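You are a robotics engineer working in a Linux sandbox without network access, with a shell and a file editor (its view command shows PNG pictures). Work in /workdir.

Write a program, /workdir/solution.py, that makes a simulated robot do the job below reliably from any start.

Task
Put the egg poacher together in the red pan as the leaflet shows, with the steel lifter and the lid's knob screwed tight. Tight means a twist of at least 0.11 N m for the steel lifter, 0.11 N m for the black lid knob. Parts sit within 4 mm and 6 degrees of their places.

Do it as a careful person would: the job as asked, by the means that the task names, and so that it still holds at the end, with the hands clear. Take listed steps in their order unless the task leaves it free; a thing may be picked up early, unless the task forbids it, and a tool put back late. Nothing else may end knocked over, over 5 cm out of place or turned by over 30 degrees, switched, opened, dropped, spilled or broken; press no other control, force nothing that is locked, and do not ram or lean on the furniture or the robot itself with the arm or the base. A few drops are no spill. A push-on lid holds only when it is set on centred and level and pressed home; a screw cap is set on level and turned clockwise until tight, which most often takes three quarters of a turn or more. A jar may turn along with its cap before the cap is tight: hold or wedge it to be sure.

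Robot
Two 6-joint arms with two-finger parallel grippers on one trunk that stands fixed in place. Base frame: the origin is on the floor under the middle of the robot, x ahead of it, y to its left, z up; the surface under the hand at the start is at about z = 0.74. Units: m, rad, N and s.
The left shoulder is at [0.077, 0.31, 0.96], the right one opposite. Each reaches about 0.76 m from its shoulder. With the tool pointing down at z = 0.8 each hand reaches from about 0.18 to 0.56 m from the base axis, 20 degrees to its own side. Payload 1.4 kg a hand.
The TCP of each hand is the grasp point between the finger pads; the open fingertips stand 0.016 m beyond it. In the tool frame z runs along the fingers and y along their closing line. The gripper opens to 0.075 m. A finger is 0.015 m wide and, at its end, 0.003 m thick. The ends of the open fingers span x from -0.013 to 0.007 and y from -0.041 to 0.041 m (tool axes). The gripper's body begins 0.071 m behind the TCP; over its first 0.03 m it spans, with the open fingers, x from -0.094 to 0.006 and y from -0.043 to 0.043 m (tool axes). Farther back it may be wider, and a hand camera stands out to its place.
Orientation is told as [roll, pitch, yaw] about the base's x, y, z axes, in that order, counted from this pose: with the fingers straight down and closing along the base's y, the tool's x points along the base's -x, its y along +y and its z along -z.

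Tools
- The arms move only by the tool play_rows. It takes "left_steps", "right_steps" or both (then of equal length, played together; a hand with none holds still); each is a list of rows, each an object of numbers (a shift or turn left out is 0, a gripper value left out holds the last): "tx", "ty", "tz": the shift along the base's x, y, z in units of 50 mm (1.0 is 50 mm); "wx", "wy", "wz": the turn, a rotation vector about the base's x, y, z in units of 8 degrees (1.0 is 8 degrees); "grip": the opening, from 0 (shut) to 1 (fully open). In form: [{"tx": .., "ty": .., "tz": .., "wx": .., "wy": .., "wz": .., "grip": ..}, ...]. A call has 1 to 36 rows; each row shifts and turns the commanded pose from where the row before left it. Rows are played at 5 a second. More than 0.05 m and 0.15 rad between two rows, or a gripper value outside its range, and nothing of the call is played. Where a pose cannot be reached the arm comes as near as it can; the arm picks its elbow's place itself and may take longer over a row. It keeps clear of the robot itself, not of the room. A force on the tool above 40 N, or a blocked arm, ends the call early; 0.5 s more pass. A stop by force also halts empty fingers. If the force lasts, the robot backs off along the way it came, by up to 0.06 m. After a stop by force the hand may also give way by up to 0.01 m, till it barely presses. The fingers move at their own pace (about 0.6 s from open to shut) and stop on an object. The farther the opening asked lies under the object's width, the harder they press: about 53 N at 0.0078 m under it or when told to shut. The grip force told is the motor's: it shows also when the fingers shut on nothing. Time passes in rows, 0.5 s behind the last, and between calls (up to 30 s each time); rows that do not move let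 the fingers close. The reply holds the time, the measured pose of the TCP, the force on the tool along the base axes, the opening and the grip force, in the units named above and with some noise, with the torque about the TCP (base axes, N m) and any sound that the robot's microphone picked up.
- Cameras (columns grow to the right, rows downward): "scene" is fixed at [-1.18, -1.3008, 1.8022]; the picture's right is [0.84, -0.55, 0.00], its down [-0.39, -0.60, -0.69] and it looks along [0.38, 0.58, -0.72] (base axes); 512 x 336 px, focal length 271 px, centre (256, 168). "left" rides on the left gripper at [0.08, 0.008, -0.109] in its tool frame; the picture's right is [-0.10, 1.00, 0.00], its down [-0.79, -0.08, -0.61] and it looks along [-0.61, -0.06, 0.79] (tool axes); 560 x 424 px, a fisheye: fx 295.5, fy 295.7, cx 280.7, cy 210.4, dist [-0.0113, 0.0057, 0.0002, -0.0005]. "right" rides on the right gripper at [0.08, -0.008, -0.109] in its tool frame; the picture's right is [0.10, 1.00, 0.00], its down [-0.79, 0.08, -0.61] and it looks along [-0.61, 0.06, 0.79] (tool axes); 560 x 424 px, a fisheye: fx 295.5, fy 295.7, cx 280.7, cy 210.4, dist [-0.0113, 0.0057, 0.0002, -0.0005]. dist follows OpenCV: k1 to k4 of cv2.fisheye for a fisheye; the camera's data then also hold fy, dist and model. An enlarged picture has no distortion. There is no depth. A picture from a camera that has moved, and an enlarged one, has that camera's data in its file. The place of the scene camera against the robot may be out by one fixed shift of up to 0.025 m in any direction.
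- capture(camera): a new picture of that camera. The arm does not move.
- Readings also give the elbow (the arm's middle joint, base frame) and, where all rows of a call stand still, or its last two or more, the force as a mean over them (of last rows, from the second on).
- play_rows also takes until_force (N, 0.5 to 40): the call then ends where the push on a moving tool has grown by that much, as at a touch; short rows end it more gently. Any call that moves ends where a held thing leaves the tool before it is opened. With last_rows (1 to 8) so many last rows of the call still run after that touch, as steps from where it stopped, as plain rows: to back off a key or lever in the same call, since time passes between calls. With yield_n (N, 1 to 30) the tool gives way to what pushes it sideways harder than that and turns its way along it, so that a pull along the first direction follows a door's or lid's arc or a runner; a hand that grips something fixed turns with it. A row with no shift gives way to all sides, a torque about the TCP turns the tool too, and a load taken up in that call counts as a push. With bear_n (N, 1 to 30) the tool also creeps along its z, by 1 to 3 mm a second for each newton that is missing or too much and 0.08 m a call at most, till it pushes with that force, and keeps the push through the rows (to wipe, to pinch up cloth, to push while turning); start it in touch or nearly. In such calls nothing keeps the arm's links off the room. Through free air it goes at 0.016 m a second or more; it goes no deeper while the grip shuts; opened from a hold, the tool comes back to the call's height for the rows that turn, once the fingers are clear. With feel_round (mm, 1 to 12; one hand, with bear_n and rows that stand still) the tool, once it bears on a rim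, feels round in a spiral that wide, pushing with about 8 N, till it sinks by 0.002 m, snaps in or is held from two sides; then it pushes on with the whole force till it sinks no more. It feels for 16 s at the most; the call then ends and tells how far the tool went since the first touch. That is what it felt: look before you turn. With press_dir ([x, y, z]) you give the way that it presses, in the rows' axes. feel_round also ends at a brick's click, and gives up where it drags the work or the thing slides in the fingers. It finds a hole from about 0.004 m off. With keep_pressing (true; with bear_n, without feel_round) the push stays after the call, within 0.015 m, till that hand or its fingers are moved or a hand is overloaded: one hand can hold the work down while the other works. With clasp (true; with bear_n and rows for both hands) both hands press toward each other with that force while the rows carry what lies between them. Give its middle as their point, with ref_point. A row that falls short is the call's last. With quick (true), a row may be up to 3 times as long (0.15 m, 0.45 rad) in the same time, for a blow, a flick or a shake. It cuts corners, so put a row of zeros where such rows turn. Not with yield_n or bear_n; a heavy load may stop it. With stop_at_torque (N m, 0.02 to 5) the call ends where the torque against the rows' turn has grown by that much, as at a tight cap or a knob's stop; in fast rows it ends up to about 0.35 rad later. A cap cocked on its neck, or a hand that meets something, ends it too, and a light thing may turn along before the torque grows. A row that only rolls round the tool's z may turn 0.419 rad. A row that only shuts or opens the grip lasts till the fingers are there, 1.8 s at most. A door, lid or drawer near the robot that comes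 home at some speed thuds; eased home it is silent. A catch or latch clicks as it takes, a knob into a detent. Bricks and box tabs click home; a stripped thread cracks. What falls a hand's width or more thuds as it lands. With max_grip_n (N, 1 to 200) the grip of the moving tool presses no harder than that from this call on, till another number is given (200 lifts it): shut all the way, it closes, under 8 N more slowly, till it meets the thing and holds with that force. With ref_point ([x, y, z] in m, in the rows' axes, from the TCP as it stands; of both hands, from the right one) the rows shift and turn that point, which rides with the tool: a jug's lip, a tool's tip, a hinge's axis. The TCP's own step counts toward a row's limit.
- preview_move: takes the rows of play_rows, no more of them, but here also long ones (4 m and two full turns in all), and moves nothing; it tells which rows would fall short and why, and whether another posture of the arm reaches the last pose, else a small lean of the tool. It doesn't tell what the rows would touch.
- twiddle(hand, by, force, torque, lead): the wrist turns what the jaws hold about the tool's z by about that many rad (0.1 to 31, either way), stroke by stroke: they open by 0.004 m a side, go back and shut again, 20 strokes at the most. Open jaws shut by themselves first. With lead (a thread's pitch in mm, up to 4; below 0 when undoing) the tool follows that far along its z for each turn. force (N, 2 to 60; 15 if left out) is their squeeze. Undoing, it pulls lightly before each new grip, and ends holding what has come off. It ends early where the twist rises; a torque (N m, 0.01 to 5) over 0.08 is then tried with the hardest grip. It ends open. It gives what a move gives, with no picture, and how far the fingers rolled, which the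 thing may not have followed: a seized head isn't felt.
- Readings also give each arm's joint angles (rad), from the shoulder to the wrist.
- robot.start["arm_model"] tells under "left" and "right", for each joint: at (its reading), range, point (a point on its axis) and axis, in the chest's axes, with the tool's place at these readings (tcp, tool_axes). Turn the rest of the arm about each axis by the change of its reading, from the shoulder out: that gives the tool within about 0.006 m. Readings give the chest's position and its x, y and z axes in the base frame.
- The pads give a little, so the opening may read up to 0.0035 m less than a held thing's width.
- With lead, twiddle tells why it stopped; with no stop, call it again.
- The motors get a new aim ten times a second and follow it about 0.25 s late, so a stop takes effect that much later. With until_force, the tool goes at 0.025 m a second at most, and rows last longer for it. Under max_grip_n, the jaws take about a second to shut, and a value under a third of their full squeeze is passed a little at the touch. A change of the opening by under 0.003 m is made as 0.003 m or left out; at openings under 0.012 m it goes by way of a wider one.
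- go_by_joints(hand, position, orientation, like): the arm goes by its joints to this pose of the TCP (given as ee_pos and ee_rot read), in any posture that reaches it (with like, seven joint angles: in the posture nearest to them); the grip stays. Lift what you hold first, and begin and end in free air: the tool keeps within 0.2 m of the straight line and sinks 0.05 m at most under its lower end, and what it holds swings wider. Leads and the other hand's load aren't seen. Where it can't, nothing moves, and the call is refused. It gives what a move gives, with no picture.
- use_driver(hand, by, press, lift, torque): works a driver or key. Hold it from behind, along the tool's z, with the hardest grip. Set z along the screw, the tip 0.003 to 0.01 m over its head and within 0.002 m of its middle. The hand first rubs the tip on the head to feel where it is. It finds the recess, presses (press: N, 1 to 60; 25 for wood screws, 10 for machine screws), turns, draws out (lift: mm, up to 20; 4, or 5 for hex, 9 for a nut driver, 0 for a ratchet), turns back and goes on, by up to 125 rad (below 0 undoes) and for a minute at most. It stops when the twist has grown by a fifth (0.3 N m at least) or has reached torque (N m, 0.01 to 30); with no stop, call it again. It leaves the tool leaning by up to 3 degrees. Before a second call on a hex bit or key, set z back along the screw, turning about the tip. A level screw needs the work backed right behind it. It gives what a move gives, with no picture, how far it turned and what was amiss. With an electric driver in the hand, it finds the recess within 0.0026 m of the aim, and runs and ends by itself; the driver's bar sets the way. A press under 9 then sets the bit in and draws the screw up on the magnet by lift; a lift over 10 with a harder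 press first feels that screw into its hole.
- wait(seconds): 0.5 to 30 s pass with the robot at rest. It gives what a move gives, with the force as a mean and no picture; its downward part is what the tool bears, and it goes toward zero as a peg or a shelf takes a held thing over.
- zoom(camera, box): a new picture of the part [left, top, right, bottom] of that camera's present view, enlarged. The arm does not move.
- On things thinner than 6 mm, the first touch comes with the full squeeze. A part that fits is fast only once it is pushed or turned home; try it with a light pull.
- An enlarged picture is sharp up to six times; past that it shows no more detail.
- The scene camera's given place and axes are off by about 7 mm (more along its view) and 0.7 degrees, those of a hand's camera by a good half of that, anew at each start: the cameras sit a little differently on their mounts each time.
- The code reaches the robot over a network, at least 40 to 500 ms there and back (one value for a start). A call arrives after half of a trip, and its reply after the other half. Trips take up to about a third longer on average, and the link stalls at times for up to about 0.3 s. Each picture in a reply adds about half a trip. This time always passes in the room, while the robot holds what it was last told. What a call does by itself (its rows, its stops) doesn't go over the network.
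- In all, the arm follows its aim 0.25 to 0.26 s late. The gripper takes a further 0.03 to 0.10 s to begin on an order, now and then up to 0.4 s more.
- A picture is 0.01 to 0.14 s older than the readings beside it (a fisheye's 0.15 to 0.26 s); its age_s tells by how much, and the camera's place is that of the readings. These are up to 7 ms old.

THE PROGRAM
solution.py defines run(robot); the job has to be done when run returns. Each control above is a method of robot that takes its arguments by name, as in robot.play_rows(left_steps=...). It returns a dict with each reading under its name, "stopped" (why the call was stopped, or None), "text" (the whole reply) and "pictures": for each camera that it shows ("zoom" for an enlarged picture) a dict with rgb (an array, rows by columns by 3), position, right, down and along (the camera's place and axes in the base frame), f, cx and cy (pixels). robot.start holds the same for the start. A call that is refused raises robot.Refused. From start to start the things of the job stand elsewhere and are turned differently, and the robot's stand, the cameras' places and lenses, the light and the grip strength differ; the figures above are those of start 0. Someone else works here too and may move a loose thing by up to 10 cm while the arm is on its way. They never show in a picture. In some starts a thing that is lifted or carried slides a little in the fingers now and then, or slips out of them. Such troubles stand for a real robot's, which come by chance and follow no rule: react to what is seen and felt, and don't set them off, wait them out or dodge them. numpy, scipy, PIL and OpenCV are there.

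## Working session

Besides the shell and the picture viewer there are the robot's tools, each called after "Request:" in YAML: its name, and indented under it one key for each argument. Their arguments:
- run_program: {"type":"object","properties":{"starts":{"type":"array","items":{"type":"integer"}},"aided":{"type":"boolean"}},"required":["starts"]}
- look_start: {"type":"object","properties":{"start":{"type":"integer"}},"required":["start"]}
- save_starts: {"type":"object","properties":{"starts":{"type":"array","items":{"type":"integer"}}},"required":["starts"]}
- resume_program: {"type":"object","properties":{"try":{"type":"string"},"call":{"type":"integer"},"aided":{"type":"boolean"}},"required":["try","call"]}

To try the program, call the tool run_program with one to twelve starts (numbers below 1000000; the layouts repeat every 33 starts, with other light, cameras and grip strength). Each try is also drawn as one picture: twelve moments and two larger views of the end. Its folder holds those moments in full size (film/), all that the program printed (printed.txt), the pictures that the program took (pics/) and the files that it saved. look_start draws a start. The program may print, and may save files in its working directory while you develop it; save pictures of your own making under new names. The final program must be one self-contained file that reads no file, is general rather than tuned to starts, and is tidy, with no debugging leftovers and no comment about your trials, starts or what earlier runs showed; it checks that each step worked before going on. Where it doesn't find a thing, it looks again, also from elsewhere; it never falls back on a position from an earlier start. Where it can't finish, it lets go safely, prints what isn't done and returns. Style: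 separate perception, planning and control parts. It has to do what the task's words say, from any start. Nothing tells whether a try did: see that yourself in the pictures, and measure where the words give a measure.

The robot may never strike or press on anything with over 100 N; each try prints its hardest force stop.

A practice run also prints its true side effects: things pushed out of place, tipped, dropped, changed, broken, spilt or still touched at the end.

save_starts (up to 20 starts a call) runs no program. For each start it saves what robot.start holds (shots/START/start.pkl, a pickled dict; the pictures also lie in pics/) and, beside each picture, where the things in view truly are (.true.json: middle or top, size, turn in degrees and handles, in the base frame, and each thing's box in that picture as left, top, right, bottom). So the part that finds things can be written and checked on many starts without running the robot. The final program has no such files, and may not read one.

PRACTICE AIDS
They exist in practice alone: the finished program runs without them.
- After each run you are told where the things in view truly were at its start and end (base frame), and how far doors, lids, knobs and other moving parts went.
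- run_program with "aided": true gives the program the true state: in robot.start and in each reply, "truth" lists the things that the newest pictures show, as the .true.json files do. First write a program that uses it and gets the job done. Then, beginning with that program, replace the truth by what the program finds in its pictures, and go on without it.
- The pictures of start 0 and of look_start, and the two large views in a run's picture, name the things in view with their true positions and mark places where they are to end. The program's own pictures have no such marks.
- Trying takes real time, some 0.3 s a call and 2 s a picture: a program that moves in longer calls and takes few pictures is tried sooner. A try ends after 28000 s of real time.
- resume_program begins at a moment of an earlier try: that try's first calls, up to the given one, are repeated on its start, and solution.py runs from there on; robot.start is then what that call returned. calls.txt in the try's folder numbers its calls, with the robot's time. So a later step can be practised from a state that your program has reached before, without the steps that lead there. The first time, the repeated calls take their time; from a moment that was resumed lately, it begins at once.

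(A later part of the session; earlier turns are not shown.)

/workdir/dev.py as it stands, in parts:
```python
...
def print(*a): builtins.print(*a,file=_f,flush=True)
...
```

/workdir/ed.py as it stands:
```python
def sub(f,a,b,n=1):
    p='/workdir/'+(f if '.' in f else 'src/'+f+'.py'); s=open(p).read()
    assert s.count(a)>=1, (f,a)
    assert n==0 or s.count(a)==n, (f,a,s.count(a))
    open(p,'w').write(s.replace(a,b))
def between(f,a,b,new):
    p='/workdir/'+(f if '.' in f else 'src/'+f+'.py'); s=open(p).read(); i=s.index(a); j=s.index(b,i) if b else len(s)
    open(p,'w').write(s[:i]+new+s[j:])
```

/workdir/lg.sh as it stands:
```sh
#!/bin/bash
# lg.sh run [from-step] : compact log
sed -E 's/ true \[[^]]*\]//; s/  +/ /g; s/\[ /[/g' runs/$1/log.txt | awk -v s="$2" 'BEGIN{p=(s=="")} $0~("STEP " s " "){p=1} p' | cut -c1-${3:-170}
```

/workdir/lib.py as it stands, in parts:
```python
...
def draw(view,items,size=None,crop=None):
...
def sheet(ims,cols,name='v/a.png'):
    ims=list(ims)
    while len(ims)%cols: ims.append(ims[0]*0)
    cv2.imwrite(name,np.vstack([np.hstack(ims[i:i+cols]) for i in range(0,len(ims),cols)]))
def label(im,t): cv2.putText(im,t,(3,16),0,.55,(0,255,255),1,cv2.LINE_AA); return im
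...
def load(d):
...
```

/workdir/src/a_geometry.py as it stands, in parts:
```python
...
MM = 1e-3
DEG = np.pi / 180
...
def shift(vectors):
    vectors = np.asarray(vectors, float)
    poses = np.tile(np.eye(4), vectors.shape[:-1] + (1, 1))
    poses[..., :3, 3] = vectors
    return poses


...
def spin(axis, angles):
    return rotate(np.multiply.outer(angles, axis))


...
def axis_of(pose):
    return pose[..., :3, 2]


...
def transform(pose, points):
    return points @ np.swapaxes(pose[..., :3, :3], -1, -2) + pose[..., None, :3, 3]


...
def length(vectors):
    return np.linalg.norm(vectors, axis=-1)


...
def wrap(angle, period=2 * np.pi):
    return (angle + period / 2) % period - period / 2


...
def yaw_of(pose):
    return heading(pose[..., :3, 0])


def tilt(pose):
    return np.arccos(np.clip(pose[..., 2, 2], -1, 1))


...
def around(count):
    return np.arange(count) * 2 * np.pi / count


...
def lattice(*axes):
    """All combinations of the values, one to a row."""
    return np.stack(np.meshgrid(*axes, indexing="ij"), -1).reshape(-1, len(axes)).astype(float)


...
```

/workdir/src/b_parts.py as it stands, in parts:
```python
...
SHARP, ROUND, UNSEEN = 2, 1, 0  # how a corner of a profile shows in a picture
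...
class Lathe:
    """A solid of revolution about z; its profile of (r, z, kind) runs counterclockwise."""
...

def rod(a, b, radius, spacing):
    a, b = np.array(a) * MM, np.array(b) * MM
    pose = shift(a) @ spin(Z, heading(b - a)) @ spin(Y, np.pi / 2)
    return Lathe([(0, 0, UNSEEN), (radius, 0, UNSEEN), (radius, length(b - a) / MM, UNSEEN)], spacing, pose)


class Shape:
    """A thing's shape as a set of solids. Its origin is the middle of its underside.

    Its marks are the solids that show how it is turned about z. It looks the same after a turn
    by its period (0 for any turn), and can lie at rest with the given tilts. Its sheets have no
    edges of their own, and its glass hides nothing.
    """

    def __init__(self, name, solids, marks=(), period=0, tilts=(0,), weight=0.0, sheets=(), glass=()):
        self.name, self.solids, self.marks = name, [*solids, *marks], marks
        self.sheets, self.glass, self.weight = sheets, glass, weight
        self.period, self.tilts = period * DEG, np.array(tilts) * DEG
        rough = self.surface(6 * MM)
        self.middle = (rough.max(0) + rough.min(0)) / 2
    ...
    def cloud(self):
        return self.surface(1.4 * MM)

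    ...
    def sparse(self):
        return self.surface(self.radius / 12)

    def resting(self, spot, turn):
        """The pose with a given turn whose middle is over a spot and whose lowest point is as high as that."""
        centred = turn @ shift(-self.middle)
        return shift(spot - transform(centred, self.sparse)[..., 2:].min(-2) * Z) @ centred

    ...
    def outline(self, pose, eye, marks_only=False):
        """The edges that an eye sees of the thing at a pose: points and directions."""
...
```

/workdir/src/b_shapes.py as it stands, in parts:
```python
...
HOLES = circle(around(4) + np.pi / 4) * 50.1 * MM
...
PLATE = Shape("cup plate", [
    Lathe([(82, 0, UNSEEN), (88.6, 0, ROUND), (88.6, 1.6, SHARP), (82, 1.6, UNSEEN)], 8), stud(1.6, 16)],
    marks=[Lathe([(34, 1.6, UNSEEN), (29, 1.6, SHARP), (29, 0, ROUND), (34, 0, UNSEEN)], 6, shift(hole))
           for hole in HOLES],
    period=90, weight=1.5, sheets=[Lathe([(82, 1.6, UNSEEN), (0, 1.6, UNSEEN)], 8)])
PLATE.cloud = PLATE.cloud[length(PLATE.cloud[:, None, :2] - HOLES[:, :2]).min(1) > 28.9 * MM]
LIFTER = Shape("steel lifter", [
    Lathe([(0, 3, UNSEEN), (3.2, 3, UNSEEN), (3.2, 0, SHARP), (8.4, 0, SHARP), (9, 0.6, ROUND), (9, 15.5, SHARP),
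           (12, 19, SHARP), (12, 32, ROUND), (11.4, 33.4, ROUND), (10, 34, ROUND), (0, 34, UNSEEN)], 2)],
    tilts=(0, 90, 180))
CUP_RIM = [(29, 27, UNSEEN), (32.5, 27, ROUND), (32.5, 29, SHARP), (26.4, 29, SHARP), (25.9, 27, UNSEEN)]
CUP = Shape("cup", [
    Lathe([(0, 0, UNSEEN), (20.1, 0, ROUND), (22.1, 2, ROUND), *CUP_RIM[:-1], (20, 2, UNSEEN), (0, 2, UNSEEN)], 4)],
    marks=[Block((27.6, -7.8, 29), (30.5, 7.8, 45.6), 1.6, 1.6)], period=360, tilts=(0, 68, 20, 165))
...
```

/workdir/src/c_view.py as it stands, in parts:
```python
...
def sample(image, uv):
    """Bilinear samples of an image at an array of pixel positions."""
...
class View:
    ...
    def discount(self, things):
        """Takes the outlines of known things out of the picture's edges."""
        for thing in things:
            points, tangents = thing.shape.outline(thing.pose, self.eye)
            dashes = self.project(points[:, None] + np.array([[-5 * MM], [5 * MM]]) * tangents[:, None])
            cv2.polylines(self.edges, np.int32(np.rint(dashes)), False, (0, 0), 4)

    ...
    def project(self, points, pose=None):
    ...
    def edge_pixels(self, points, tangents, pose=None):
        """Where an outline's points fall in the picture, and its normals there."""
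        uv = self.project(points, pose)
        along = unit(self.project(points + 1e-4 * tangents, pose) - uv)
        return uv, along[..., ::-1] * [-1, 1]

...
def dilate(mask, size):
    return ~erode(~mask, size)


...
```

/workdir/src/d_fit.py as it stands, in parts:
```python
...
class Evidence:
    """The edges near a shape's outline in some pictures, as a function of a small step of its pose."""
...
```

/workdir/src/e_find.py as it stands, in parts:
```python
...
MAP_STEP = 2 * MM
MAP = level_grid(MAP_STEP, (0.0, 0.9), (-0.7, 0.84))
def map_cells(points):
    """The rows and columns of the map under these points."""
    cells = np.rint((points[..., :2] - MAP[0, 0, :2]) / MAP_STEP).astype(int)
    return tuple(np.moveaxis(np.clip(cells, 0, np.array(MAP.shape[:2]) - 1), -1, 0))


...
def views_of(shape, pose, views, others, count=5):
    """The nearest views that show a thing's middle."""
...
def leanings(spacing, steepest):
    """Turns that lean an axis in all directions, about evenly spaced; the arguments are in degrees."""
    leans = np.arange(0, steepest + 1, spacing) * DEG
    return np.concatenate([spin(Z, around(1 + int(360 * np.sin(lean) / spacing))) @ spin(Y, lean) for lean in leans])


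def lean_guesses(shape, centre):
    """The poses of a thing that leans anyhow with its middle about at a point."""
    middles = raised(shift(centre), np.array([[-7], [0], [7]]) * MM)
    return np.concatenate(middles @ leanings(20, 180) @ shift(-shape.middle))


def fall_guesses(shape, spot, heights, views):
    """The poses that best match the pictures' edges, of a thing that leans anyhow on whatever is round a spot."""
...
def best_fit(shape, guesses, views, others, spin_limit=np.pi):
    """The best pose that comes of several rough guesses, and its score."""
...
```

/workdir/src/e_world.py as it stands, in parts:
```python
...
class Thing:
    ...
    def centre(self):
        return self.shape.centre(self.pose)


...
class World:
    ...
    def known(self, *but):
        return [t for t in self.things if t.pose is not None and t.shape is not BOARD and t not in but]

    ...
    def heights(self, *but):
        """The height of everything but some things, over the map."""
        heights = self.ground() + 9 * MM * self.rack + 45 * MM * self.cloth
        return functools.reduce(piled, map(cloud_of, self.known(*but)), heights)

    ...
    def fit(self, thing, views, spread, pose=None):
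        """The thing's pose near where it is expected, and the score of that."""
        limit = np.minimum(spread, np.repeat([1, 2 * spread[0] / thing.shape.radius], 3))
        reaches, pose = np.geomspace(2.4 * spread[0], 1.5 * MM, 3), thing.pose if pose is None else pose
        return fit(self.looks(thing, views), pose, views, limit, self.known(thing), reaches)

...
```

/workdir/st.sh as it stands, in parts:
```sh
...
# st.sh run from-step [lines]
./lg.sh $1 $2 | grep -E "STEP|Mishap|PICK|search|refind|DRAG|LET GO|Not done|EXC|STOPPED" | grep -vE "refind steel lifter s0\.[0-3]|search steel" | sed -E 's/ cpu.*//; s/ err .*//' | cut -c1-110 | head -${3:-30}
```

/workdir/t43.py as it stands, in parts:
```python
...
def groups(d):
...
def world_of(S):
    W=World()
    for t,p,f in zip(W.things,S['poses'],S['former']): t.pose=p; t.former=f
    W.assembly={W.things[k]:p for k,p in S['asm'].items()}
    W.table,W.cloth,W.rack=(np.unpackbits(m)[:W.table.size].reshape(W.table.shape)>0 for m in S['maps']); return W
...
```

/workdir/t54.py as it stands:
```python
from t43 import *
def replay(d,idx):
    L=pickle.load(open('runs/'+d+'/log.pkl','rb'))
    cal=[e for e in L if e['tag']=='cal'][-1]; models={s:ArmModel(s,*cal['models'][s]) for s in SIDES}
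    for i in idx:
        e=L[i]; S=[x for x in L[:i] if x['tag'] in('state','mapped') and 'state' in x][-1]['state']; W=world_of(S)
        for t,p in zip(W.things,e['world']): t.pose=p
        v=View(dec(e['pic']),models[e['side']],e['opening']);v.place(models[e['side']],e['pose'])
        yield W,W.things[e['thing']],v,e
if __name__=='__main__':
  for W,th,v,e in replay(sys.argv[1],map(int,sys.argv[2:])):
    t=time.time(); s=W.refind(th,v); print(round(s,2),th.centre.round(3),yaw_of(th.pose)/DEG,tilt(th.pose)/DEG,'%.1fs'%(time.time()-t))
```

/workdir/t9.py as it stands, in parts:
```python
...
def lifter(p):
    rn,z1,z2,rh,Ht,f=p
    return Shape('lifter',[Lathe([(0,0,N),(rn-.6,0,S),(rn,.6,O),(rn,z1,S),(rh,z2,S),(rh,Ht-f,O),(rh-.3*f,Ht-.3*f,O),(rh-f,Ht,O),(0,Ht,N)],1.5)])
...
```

```bash
cd /workdir && export OMP_NUM_THREADS=1 OPENBLAS_NUM_THREADS=1 && cat > t56.py <<'EOF'
from t43 import *
import os
# dataset: surveys after a cup drop
def cases():
    for d in sorted(glob.glob('runs/03[68]_*')):
        for k,(V,M,L) in enumerate(groups(d)):
            if not k: continue
            W=world_of(M['state']); tr=M['truth'].get('poaching cup',[]); pan=M['truth']['red poacher pan'][0]['centre']
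            lost=[c for c in W.cups if c.pose is None]
            if not lost or len(tr)<4: continue
            g=W.pan.centre-pan
            seated=[c for c in W.cups if c in W.assembly]
            near=[t for t in tr if length((np.array(t['centre'])-pan)[:2])<0.11 and not any(length(c.centre-g-t['centre'])<6*MM for c in seated)]
            if near: yield d,k,V,W,lost[0],dict(near[0],centre=near[0]['centre']+g)
if __name__=='__main__':
    ims=[];C=[]
    for d,k,V,W,cup,t in cases():
        print(d,k,t['centre'].round(3),t['yaw'],t['tilt'],[x for x in t])
        vs=views_of(CUP,shift(t['centre']-CUP.middle),V,(),4)
        for v in vs[:4]: ims.append(label(cv2.resize(draw(v,[],crop=(t['centre'],0.075)),(250,250)),d[-2:]+' %d t%d'%(k,t['tilt'])))
    sheet(ims,4)
EOF
python3 t56.py
```

```text
runs/036_start26 1 [0.45 0.15 0.79] -91.0 50 ['name', 'centre', 'size', 'yaw', 'tilt', 'foot_top_z']
runs/036_start26 2 [0.45 0.15 0.79] -91.0 50 ['name', 'centre', 'size', 'yaw', 'tilt', 'foot_top_z']
runs/038_start50 4 [0.6  0.15 0.79] 111.0 69 ['name', 'centre', 'size', 'yaw', 'tilt', 'foot_top_z']
runs/038_start50 11 [0.64 0.16 0.8 ] 101.0 67 ['name', 'centre', 'size', 'yaw', 'tilt', 'foot_top_z']
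runs/038_start50 12 [0.64 0.16 0.8 ] 101.0 67 ['name', 'centre', 'size', 'yaw', 'tilt', 'foot_top_z']
runs/038_start50 13 [0.64 0.16 0.79] 101.0 67 ['name', 'centre', 'size', 'yaw', 'tilt', 'foot_top_z']
runs/038_start50 14 [0.64 0.16 0.8 ] 101.0 67 ['name', 'centre', 'size', 'yaw', 'tilt', 'foot_top_z']
runs/038_start50 15 [0.64 0.16 0.8 ] 101.0 67 ['name', 'centre', 'size', 'yaw', 'tilt', 'foot_top_z']
runs/038_start50 16 [0.64 0.16 0.79] 101.0 67 ['name', 'centre', 'size', 'yaw', 'tilt', 'foot_top_z']
runs/038_start50 17 [0.64 0.16 0.79] 101.0 67 ['name', 'centre', 'size', 'yaw', 'tilt', 'foot_top_z']
runs/038_start50 18 [0.64 0.16 0.8 ] 101.0 67 ['name', 'centre', 'size', 'yaw', 'tilt', 'foot_top_z']
runs/038_start50 19 [0.64 0.16 0.79] 101.0 67 ['name', 'centre', 'size', 'yaw', 'tilt', 'foot_top_z']
runs/038_start51 6 [0.42 0.11 0.78] 157.0 0 ['name', 'centre', 'size', 'yaw', 'tilt', 'foot_top_z']
runs/038_start52 5 [0.42 0.15 0.81] 136.0 0 ['name', 'centre', 'size', 'yaw', 'tilt', 'foot_top_z']
runs/038_start53 6 [0.5  0.14 0.78] 136.0 0 ['name', 'centre', 'size', 'yaw', 'tilt', 'foot_top_z']
runs/038_start53 9 [0.5  0.14 0.8 ] 45.0 34 ['name', 'centre', 'size', 'yaw', 'tilt', 'foot_top_z']
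runs/038_start54 5 [ 0.53 -0.05  0.79] -24.0 59 ['name', 'centre', 'size', 'yaw', 'tilt', 'foot_top_z']
runs/038_start55 6 [0.45 0.06 0.79] -24.0 37 ['name', 'centre', 'size', 'yaw', 'tilt', 'foot_top_z']
```

View /workdir/v/a.png

```text
read_image /workdir/v/a.png failed: ret.returncode=1, ret.stderr=b'convert: the picture is 1000x4500 pixels; each side may be at most 4096\n'
```

```bash
cd /workdir && python3 - <<'EOF'
import cv2,numpy as np
a=cv2.imread('v/a.png'); rows=[a[250*i:250*i+250] for i in (0,2,3,12,13,14,15,16,17)]
rows.append(rows[0]*0)
cv2.imwrite('v/b.png',cv2.resize(np.hstack([np.vstack(rows[:5]),np.vstack(rows[5:])]),None,fx=.8,fy=.8,interpolation=cv2.INTER_AREA))
EOF
```

```text
(no output)
```

View /workdir/v/b.png

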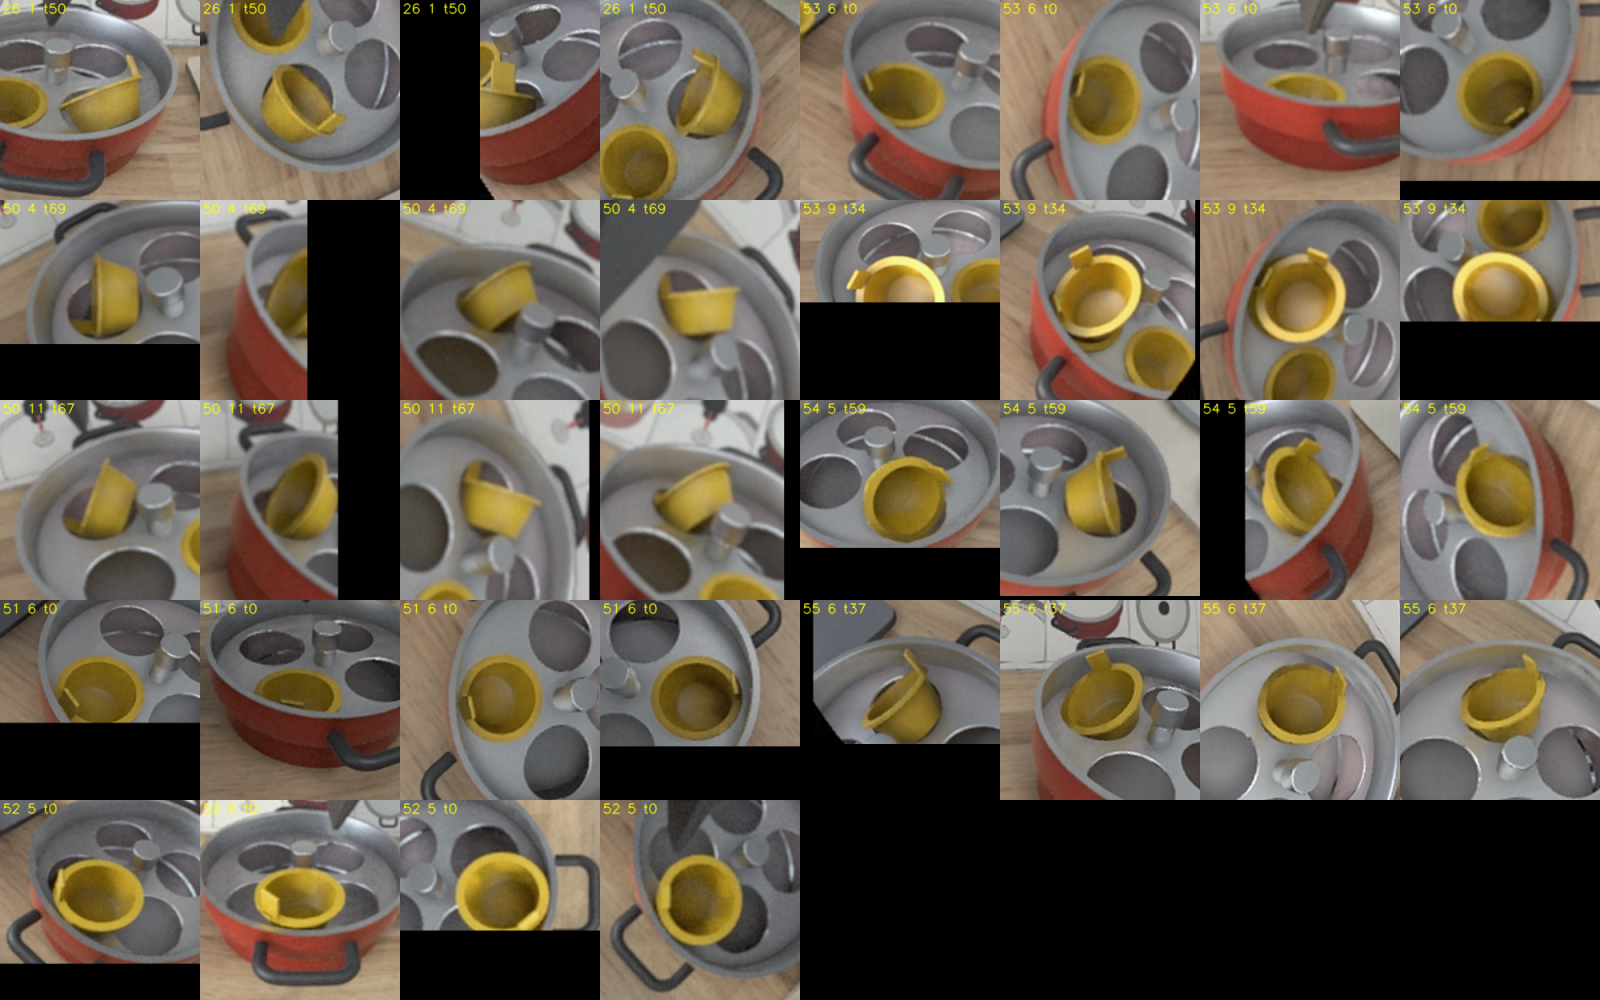

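```bash
cd /workdir && export OMP_NUM_THREADS=1 OPENBLAS_NUM_THREADS=1 && cat > t57.py <<'EOF'
from t56 import *
C=[]
for d,k,V,W,cup,t in cases():
    if d.endswith('50') and k not in (4,11,15): continue
    c=t['centre']; G=[]
    for h in around(12 if t['tilt']>3 else 1):
        R=spin(Z,h)@spin(Y,t['tilt']*DEG)
        for s in around(72):
            p=R@spin(Z,s)
            if abs(wrap(yaw_of(p)-t['yaw']*DEG))<3*DEG: G.append(shift(c)@p@shift(-CUP.middle)); break
    if not G: G=[shift(c)@spin(Z,h)@spin(Y,t['tilt']*DEG)@shift(-CUP.middle) for h in around(12)]
    p,s=best_fit(CUP,G,V,W.known())
    print(d[-2:],k,round(s,2),((CUP.centre(p)-c)/MM).round(),round(yaw_of(p)/DEG),t['yaw'],round(tilt(p)/DEG),t['tilt'],flush=True)
    C.append((d,k,p))
pickle.dump(C,open('cupcases.pkl','wb'))
EOF
python3 t57.py
```

```text
26 1 0.63 [ 1. -3. -2.] -92 -91.0 50 50
26 2 0.6 [-1. -1. -1.] -90 -91.0 51 50
50 4 0.54 [ 2. -3. -4.] 140 111.0 73 69
50 11 0.51 [ 1.  1. -2.] 128 101.0 66 67
50 15 0.54 [ 4.  1. -4.] 102 101.0 65 67Traceback (most recent call last):
  File "/workdir/t57.py", line 13, in <module>
    print(d[-2:],k,round(s,2),((CUP.centre(p)-c)/MM).round(),round(yaw_of(p)/DEG),t['yaw'],round(tilt(p)/DEG),t['tilt'],flush=True)
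                                ~~~~~~~~~~^^^
  File "src", line 366, in centre
ValueError: matmul: Input operand 0 does not have enough dimensions (has 0, gufunc core with signature (n?,k),(k,m?)->(n?,m?) requires 1)
```

```bash
cd /workdir && export OMP_NUM_THREADS=1 OPENBLAS_NUM_THREADS=1 && cp -r src src_old8 && cat > /tmp/e3.py <<'EOF'
from ed import *
sub('b_parts','''def rod(a, b, radius, spacing):''','''class Sheet:
    """A thin disc at a height, with round holes; it has no edges of its own."""

    def __init__(self, radius, height, holes, hole_radius):
        self.radius, self.height, self.hole_radius = radius * MM, height * MM, hole_radius * MM
        self.holes, self.pose = holes, np.eye(4)

    def _covers(self, points):
        return (length(points[:, :2]) < self.radius) \\
            & (length((points[:, None] - self.holes)[..., :2]).min(1) > self.hole_radius)

    def hides(self, points, eye):
        depth = self.height - points[:, 2:]
        return (depth[:, 0] > 1.5 * MM) & self._covers(points + (eye - points) * depth / (eye[2] - points[:, 2:]))

    def surface(self, spacing):
        steps = np.arange(-self.radius, self.radius, spacing)
        points = lattice(steps, steps, [self.height])
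        return points[self._covers(points)]


def rod(a, b, radius, spacing):''')
sub('b_parts','''by its period (0 for any turn), and can lie at rest with the given tilts. Its sheets have no
    edges of their own, and its glass hides nothing.''','''by its period (0 for any turn), and can lie at rest with the given tilts. Its sheets and its
    glass have no edges of their own, and glass hides nothing.''')
sub('b_parts','''A thin disc at a height, with round holes; it has no edges of its own.''','''A thin disc at a height, with round holes.''')
sub('b_shapes','''sheets=[Lathe([(82, 1.6, UNSEEN), (0, 1.6, UNSEEN)], 8)])
PLATE.cloud = PLATE.cloud[length(PLATE.cloud[:, None, :2] - HOLES[:, :2]).min(1) > 28.9 * MM]
''','''sheets=[Sheet(82, 1.6, HOLES, 29)])
''')
EOF
PYTHONPATH=. python3 /tmp/e3.py; python3 t57.py; for r in 50 51 52 53 54 55; do echo $r $(./lg.sh 038_start$r | grep -E "(fit|refind) cup s" | grep -E "t(1[0-9][0-9]|[3-9][0-9])[ .]" | awk '{print $1,$4}' | head -8); done
```

```text
26 1 0.64 [ 1. -3. -1.] -92 -91.0 50 50
26 2 0.62 [-1. -1. -1.] -90 -91.0 51 50
50 4 0.52 [-2. -2. -2.] 105 111.0 74 69
50 11 0.57 [ 1.  1. -2.] 103 101.0 66 67
50 15 0.48 [ 3.  1. -4.] 104 101.0 66 67
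51 6 0.75 [ 1.  0. -0.] 156 157.0 2 0
52 5 0.7 [-1.  0.  1.] 139 136.0 1 0
53 6 0.66 [-2. -2.  3.] 138 136.0 1 0
53 9 0.65 [-2. -0.  3.] 45 45.0 35 34
54 5 0.7 [ 0. -3.  2.] -22 -24.0 59 59
55 6 0.68 [-1. -4. -0.] -23 -24.0 36 37
50 #190 s0.60 #191 s0.60 #228 s0.00 #376 s0.05 #460 s0.79 #461 s0.79 #462 s0.81 #472 s0.00
51 #296 s0.44 #321 s0.50 #346 s0.52 #371 s0.50 #396 s0.51 #421 s0.53 #446 s0.53 #471 s0.52
52 #235 s0.82 #236 s0.82
53 #257 s0.64 #258 s0.65
54 #277 s0.42 #417 s0.32
55 #305 s0.78 #306 s0.78 #308 s0.74 #309 s0.73 #310 s0.72
```

```bash
cd /workdir && export OMP_NUM_THREADS=1 OPENBLAS_NUM_THREADS=1 && cat > t58.py <<'EOF'
from t54 import *
C={(d[-2:],k):p for d,k,p in pickle.load(open('cupcases.pkl','rb'))}
Z_=[('036_start26',116,1),('036_start26',142,1),('038_start50',191,4),('038_start50',461,11),('038_start51',296,6),('038_start52',236,5),('038_start53',258,6),('038_start54',277,5),('038_start55',306,6)]
def variant(kinds):
    a,b=kinds
    return Shape("cup",[Lathe([(0,0,UNSEEN),(20.1,0,a),(22.1,2,ROUND),(29,27,b),*CUP_RIM[1:-1],(20,2,UNSEEN),(0,2,UNSEEN)],4)],marks=CUP.marks,period=360)
if __name__=='__main__':
  spread=np.repeat([5*MM,12*DEG],3)
  for kinds in [(ROUND,UNSEEN),(SHARP,SHARP)][int(sys.argv[1]):][:1]:
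    S=variant(kinds); print(kinds)
    for d,i,k in Z_:
        W,th,v,e=next(replay(d,[i])); true=C[d[-2:],k]; O=W.known(th)
        tp,ts=best_fit(S,[true],[v],O); R=[]
        for g in lean_guesses(S,th.centre):
            q,s=fit(S,g,[v],spread,O,(8*MM,4*MM)); R.append((s,q))
        R.sort(key=lambda x:-x[0]); ang=lambda q:round(np.degrees(np.arccos(np.clip(axis_of(q)@axis_of(tp),-1,1))))
        rank=[n for n,(s,q) in enumerate(R) if ang(q)<8][:1]
        F=[q for s,q in R if ang(q)>12][:6]; F=[best_fit(S,[q],[v],O) for q in F]; fp,fs=max(F,key=lambda x:x[1])
        n=lambda p:Evidence(S,p,[v],2*MM,O).count
        print(d[-2:],i,'off',((th.centre-S.centre(tp))/MM).round(),'true %.2f n%d rank'%(ts,n(tp)),rank,'false %.2f n%d ang %d tilt %d'%(fs,n(fp),ang(fp),tilt(fp)/DEG),flush=True)
EOF
python3 t58.py 0 > o1.txt & python3 t58.py 1 > o2.txt; wait; cat o1.txt o2.txt
```

```text
(1, 0)
26 116 off [ 0. -0.  1.] true 0.81 n179 rank [0] false 0.51 n66 ang 29 tilt 78
26 142 off [2. 2. 8.] true 0.85 n184 rank [0] false 0.52 n73 ang 147 tilt 161
50 191 off [ 0. -0. -0.] true 0.70 n162 rank [0] false 0.46 n49 ang 82 tilt 149
(2, 2)
26 116 off [ 0. -0.  1.] true 0.81 n179 rank [0] false 0.41 n77 ang 94 tilt 47
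26 142 off [2. 2. 8.] true 0.85 n184 rank [0] false 0.49 n124 ang 57 tilt 97
50 191 off [ 0. -0. -0.] true 0.70 n162 rank [0] false 0.42 n171 ang 170 tilt 103Traceback (most recent call last):
  File "/workdir/t58.py", line 17, in <module>
    rank=[n for n,(s,q) in enumerate(R) if ang(q)<8][:1]
                                           ~~~^^^
  File "/workdir/t58.py", line 16, in <lambda>
    R.sort(key=lambda x:-x[0]); ang=lambda q:round(np.degrees(np.arccos(np.clip(axis_of(q)@axis_of(tp),-1,1))))
                                                                                           ~~~~~~~^^^^
  File "src", line 66, in axis_of
TypeError: 'NoneType' object is not subscriptable
Traceback (most recent call last):
  File "/workdir/t58.py", line 17, in <module>
    rank=[n for n,(s,q) in enumerate(R) if ang(q)<8][:1]
                                           ~~~^^^
  File "/workdir/t58.py", line 16, in <lambda>
    R.sort(key=lambda x:-x[0]); ang=lambda q:round(np.degrees(np.arccos(np.clip(axis_of(q)@axis_of(tp),-1,1))))
                                                                                           ~~~~~~~^^^^
  File "src", line 66, in axis_of
TypeError: 'NoneType' object is not subscriptable
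```

```bash
cd /workdir && export OMP_NUM_THREADS=1 OPENBLAS_NUM_THREADS=1 && sed -i "s/for d,i,k in Z_:/for d,i,k in Z_[4:]:/" t58.py; python3 t58.py 0 > o1.txt & python3 t58.py 1 > o2.txt; wait; cat o1.txt o2.txt; ./lg.sh 038_start50 | grep -A12 -B4 "#461" | cut -c1-150
```

```text
(1, 0)
51 296 off [-2.  1. 15.] true 0.86 n157 rank [4] false 0.61 n101 ang 53 tilt 53
52 236 off [-0.  1. 11.] true 0.66 n128 rank [11] false 0.82 n51 ang 178 tilt 167
53 258 off [-6.  6.  5.] true 0.83 n125 rank [13] false 0.61 n37 ang 112 tilt 111
54 277 off [-0. -3.  3.] true 0.75 n152 rank [0] false 0.53 n135 ang 9 tilt 50
55 306 off [-0.  0.  0.] true 0.77 n164 rank [0] false 0.57 n81 ang 177 tilt 146
(2, 2)
51 296 off [-2.  1. 15.] true 0.86 n157 rank [3] false 0.61 n101 ang 53 tilt 53
52 236 off [-0.  1. 11.] true 0.66 n128 rank [2] false 0.72 n142 ang 13 tilt 0
53 258 off [-6.  6.  5.] true 0.83 n125 rank [0] false 0.56 n82 ang 61 tilt 60
54 277 off [-0. -3.  3.] true 0.75 n152 rank [0] false 0.53 n135 ang 9 tilt 50
55 306 off [-0.  0.  0.] true 0.77 n164 rank [0] false 0.60 n154 ang 5 tilt 36
 approached [-0. 0.3 -0.5 -0.1 -0.1 -0.1] F [-1. 0.9 -0.2]
 down -2.3 [-1.6 -0.2 -1.6 0.1 0.4 -0. ] F [-0.2 0.4 -0.5]
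[1634 2769s] PICK cup [0.446, 0.35, 0.779] y112 t68 cost 24.8
 #460 fit cup s0.79 moved [-0. -0. 0. 0. -0. -0.] y137.6 t68.2 y136 t68 err [10. 5.3 0.4]
 #461 refind cup s0.79 [0.447, 0.35, 0.778] y138 t68 y136 t68 err [10. 5.3 0.4]
 #462 fit cup s0.81 moved [0.4 -0.1 -0.2 0. -0.1 -0. ] y137.4 t68.2 y136 t68 err [10.4 5.2 0.2]
 approached [-0.3 0. -0.9 0.2 -0. -0.2] F [-0.3 0. 0.2]
 #463 held cup s0.78 moved [-1.3 -0.7 -1.9 -0.2 1.2 -0.1] y140.3 t68.1 y138 t68 err [11. 4.9 -1.4]
 picked left grip1 pitch 40 w 0.0629 F [-0.6 -0.4 -0.7] q [0.47 0.61 1.89 0.66 0.55 -1.36]
 placing goal fall [0.639, 0.159, 0.756] tilt 0 q [-0.33 1.07 1. 0.57 -0.42 -0.67]
 placing goal fall [0.639, 0.159, 0.756] tilt 0 q [-0.33 1.07 1. 0.57 -0.42 -0.67]
 #465 held cup s0.70 LOOSE 0.21 moved [-6.8 -4.6 4. -6.6 13.9 -0.9] y47.9 t13.6 y47 t16 err [10.8 6.5 3. ]
 #466 fit cup plate s0.80 moved [0.1 0.3 -0.4 -0.1 0.2 -0.2] y0.9 t0.2 y-89 t0 err [9.7 5. 0.8]
 placing stop [0.558, 0.33, 0.75] tilt 0 q [-0. 0.67 2.14 -0.59 -0.2 -0.19]
 #468 held cup s0.74 LOOSE 0.10 moved [-14.4 -5. 6.2 -10.7 34.3 0.7] y43.2 t38.5 y38 t37 err [13.7 7.6 -0.7]
 placing stop [0.458, 0.37, 0.77] tilt 68 q [0.26 0.46 2.17 0.01 -0.08 -0.92]
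 #470 held cup s0.77 moved [-0.3 0.1 -0.5 0.1 -0.1 0.1] y73.3 t67.4 y64 t66 err [11.3 8.5 -1.3]
```

```bash
cd /workdir && export OMP_NUM_THREADS=1 OPENBLAS_NUM_THREADS=1 && cat > /tmp/e4.py <<'EOF'
from ed import *
sub('b_shapes','''    Lathe([(0, 0, UNSEEN), (20.1, 0, ROUND), (22.1, 2, ROUND), *CUP_RIM[:-1], (20, 2, UNSEEN), (0, 2, UNSEEN)], 4)],''','''    Lathe([(0, 0, UNSEEN), (20.1, 0, SHARP), (22.1, 2, ROUND), *CUP_RIM[:-1], (20, 2, UNSEEN), (0, 2, UNSEEN)], 4)],''')
sub('b_shapes','CUP_RIM = [(29, 27, UNSEEN),','CUP_RIM = [(29, 27, SHARP),')
EOF
PYTHONPATH=. python3 /tmp/e4.py; cat > t59.py <<'EOF'
from t54 import *
ims=[]
for d,i in (('038_start51',142),('038_start51',143),('038_start54',150),('038_start54',151)):
    W,th,v,e=next(replay(d,[i])); W.lifter.pose=None
    t=e['truth'].get('steel lifter'); g=W.pan.centre-e['truth']['red poacher pan'][0]['centre']
    t0=time.time(); v.discount(W.known(W.leaflet)); G=fall_guesses(LIFTER,W.pan.centre,W.heights(W.leaflet),[v])
    p,s=best_fit(LIFTER,G,[v],W.known())
    print(d,i,round(v.f),round(s,2),LIFTER.centre(p).round(3),t and (t[0]['centre']+g).round(3),[round(length(LIFTER.centre(x)-t[0]['centre']-g)*1000) for x in G] if t else '',round(time.time()-t0))
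    ims+=[draw(v,[(LIFTER,p)],400),cv2.resize(np.uint8(np.dstack([length(v.edges)]*3)*255),(400,400))[::-1,::-1]]
sheet(ims,4)
EOF
python3 t59.py
```

```text
038_start51 142 443 0.56 [0.43 0.07 0.8 ] [0.46 0.12 0.79] [62, 22, 55, 32, 18, 11, 77, 68, 54, 82, 16, 24, 31, 63, 30, 49, 25, 59, 85, 21] 2
038_start51 143 338 0.67 [0.46 0.11 0.79] [0.46 0.12 0.79] [3, 7, 46, 52, 77, 10, 27, 22, 102, 25, 23, 41, 36, 43, 48, 36, 34, 97, 37, 44] 2
038_start54 150 378 0.49 [ 0.59 -0.04  0.8 ] [0.58 0.01 0.76] [133, 69, 146, 130, 7, 130, 102, 130, 112, 111, 10, 18, 155, 124, 66, 18, 84, 110, 149, 7] 2
038_start54 151 307 0.55 [ 0.64 -0.05  0.83] [0.58 0.01 0.76] [107, 62, 63, 131, 87, 93, 93, 108, 107, 72, 101, 50, 88, 107, 102, 93, 81, 107, 100, 112] 3
```

View /workdir/v/a.png

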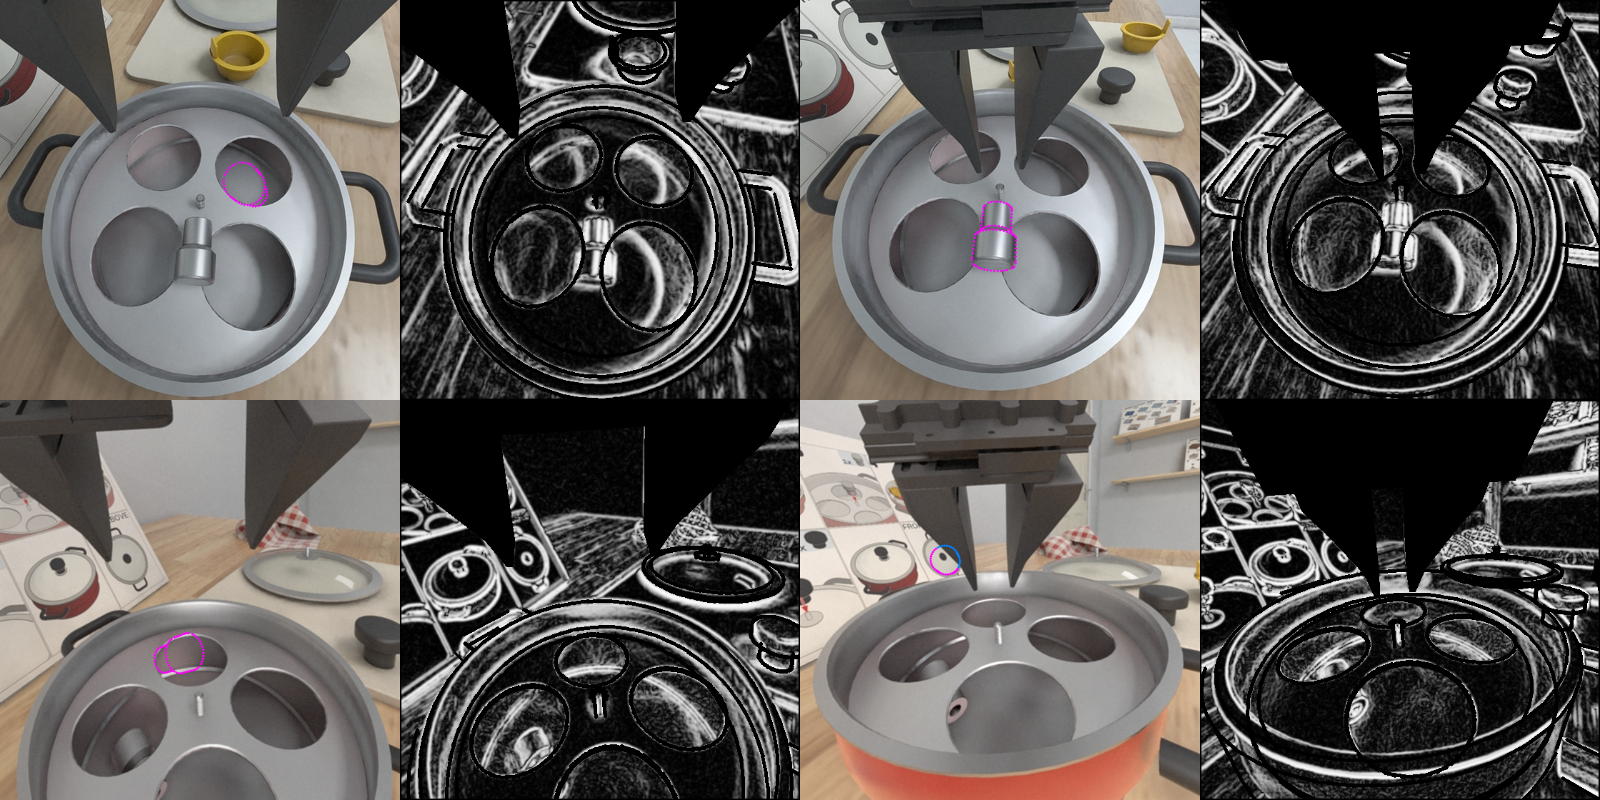

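```bash
cd /workdir && export OMP_NUM_THREADS=1 OPENBLAS_NUM_THREADS=1 && cat > t60.py <<'EOF'
from t43 import *
def lcases(pat='runs/038_*',name='steel lifter'):
    for d in sorted(glob.glob(pat)):
        for k,(V,M,L) in enumerate(groups(d)):
            if not k: continue
            W=world_of(M['state']); th=W.lifter if 'lifter' in name else W.knob; tr=M['truth'].get(name); pan=M['truth']['red poacher pan'][0]['centre']
            if th.pose is not None or th.former is None or not tr: continue
            g=W.pan.centre-pan
            if length((np.array(tr[0]['centre'])-pan)[:2])<0.11: yield d,k,V,W,th,dict(tr[0],centre=tr[0]['centre']+g)
def scan2(shape,pose,views,offsets):
    merits=np.zeros(len(offsets)); n=0
    for view in views:
        P,T=shape.outline(pose,view.eye); points,tangents=P[::1+len(P)//50],T[::1+len(P)//50]
        _,normals=view.edge_pixels(points,tangents); doubled=np.c_[normals[:,1]**2-normals[:,0]**2,2*normals.prod(1)]
        merits+=(sample(view.edges,view.project(points+offsets[:,None]))*doubled).sum(-1).mean(-1); n+=len(P)
    return merits,n
if __name__=='__main__':
  out=[]
  for d,k,V,W,th,t in lcases():
    shape=th.shape; spot=np.r_[shape.centre(th.former)[:2],0.77]
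    res={}
    for nv in (4,8):
        vs=views_of(shape,th.former,V,(),count=nv)
        for v in vs: v.discount([o for o in W.things if o.pose is not None])
        for name,turns in (('all',leanings(22.5,180)),('rest',np.concatenate([spin(Z,around(1+int(19.5*np.sin(l))))@spin(Y,l) for l in shape.tilts]))):
            steps=np.arange(-84,85,3); offsets=lattice(steps,steps,[0])*MM
            H=cv2.dilate(W.heights(W.leaflet),np.ones((3,3))); rows,columns=map_cells(spot+offsets); best=np.zeros((2,len(offsets)))
            for pose in shape.resting(spot,turns):
                points=transform(pose,shape.sparse[::7]); across=np.rint((points-spot)[:,:2]/MAP_STEP).astype(int)
                cells=(rows[:,None]+across[:,0])*MAP.shape[1]+columns[:,None]+across[:,1]
                offsets[:,2]=(H.take(cells,mode='clip')-points[:,2]).max(1)-1*MM
                m,n=scan2(shape,pose,vs,offsets); best=np.maximum(best,[m,m*np.sqrt(n)])
            r=[]
            for b in best:
                b=b.copy(); rank=None
                for n in range(12):
                    i=b.argmax(); p=spot+offsets[i]
                    if length((p-t['centre'])[:2])<16*MM: rank=n; break
                    b[length((offsets-offsets[i])[:,:2])<25*MM]=0
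                r.append(rank)
            res[nv,name]=r
    print(d[-2:],k,t['centre'].round(3),t['tilt'],'from former',round(length((spot-t['centre'])[:2])*1000),res,flush=True)
EOF
python3 t60.py
```

```text
50 2 [0.56 0.14 0.8 ] 0 from former 1 {(4, 'all'): [2, 1], (4, 'rest'): [0, 1], (8, 'all'): [0, 0], (8, 'rest'): [0, 1]}
50 3 [0.56 0.14 0.8 ] 0 from former 1 {(4, 'all'): [0, 0], (4, 'rest'): [0, 0], (8, 'all'): [0, 0], (8, 'rest'): [0, 0]}
51 2 [0.46 0.11 0.8 ] 91 from former 26 {(4, 'all'): [6, 8], (4, 'rest'): [2, 2], (8, 'all'): [4, 3], (8, 'rest'): [2, 2]}
51 3 [0.46 0.11 0.79] 91 from former 25 {(4, 'all'): [9, 8], (4, 'rest'): [3, 4], (8, 'all'): [1, 1], (8, 'rest'): [1, 1]}
51 4 [0.48 0.14 0.76] 81 from former 61 {(4, 'all'): [0, 0], (4, 'rest'): [2, 1], (8, 'all'): [0, 0], (8, 'rest'): [0, 0]}
52 4 [0.48 0.16 0.8 ] 0 from former 1 {(4, 'all'): [0, 0], (4, 'rest'): [0, 0], (8, 'all'): [0, 0], (8, 'rest'): [0, 0]}
53 4 [0.53 0.12 0.8 ] 0 from former 2 {(4, 'all'): [0, 2], (4, 'rest'): [0, 0], (8, 'all'): [1, 0], (8, 'rest'): [0, 0]}
53 5 [0.53 0.12 0.8 ] 0 from former 1 {(4, 'all'): [0, 0], (4, 'rest'): [0, 0], (8, 'all'): [0, 0], (8, 'rest'): [0, 0]}
54 3 [0.58 0.01 0.76] 81 from former 18 {(4, 'all'): [0, 0], (4, 'rest'): [5, 4], (8, 'all'): [0, 0], (8, 'rest'): [None, None]}
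54 4 [0.58 0.01 0.76] 81 from former 17 {(4, 'all'): [0, 0], (4, 'rest'): [0, 0], (8, 'all'): [0, 0], (8, 'rest'): [0, 0]}
55 4 [0.45 0.06 0.76] 91 from former 21 {(4, 'all'): [0, 1], (4, 'rest'): [1, 0], (8, 'all'): [1, 0], (8, 'rest'): [1, 1]}
55 5 [0.45 0.06 0.76] 91 from former 50 {(4, 'all'): [0, 0], (4, 'rest'): [0, 0], (8, 'all'): [0, 0], (8, 'rest'): [0, 0]}
```

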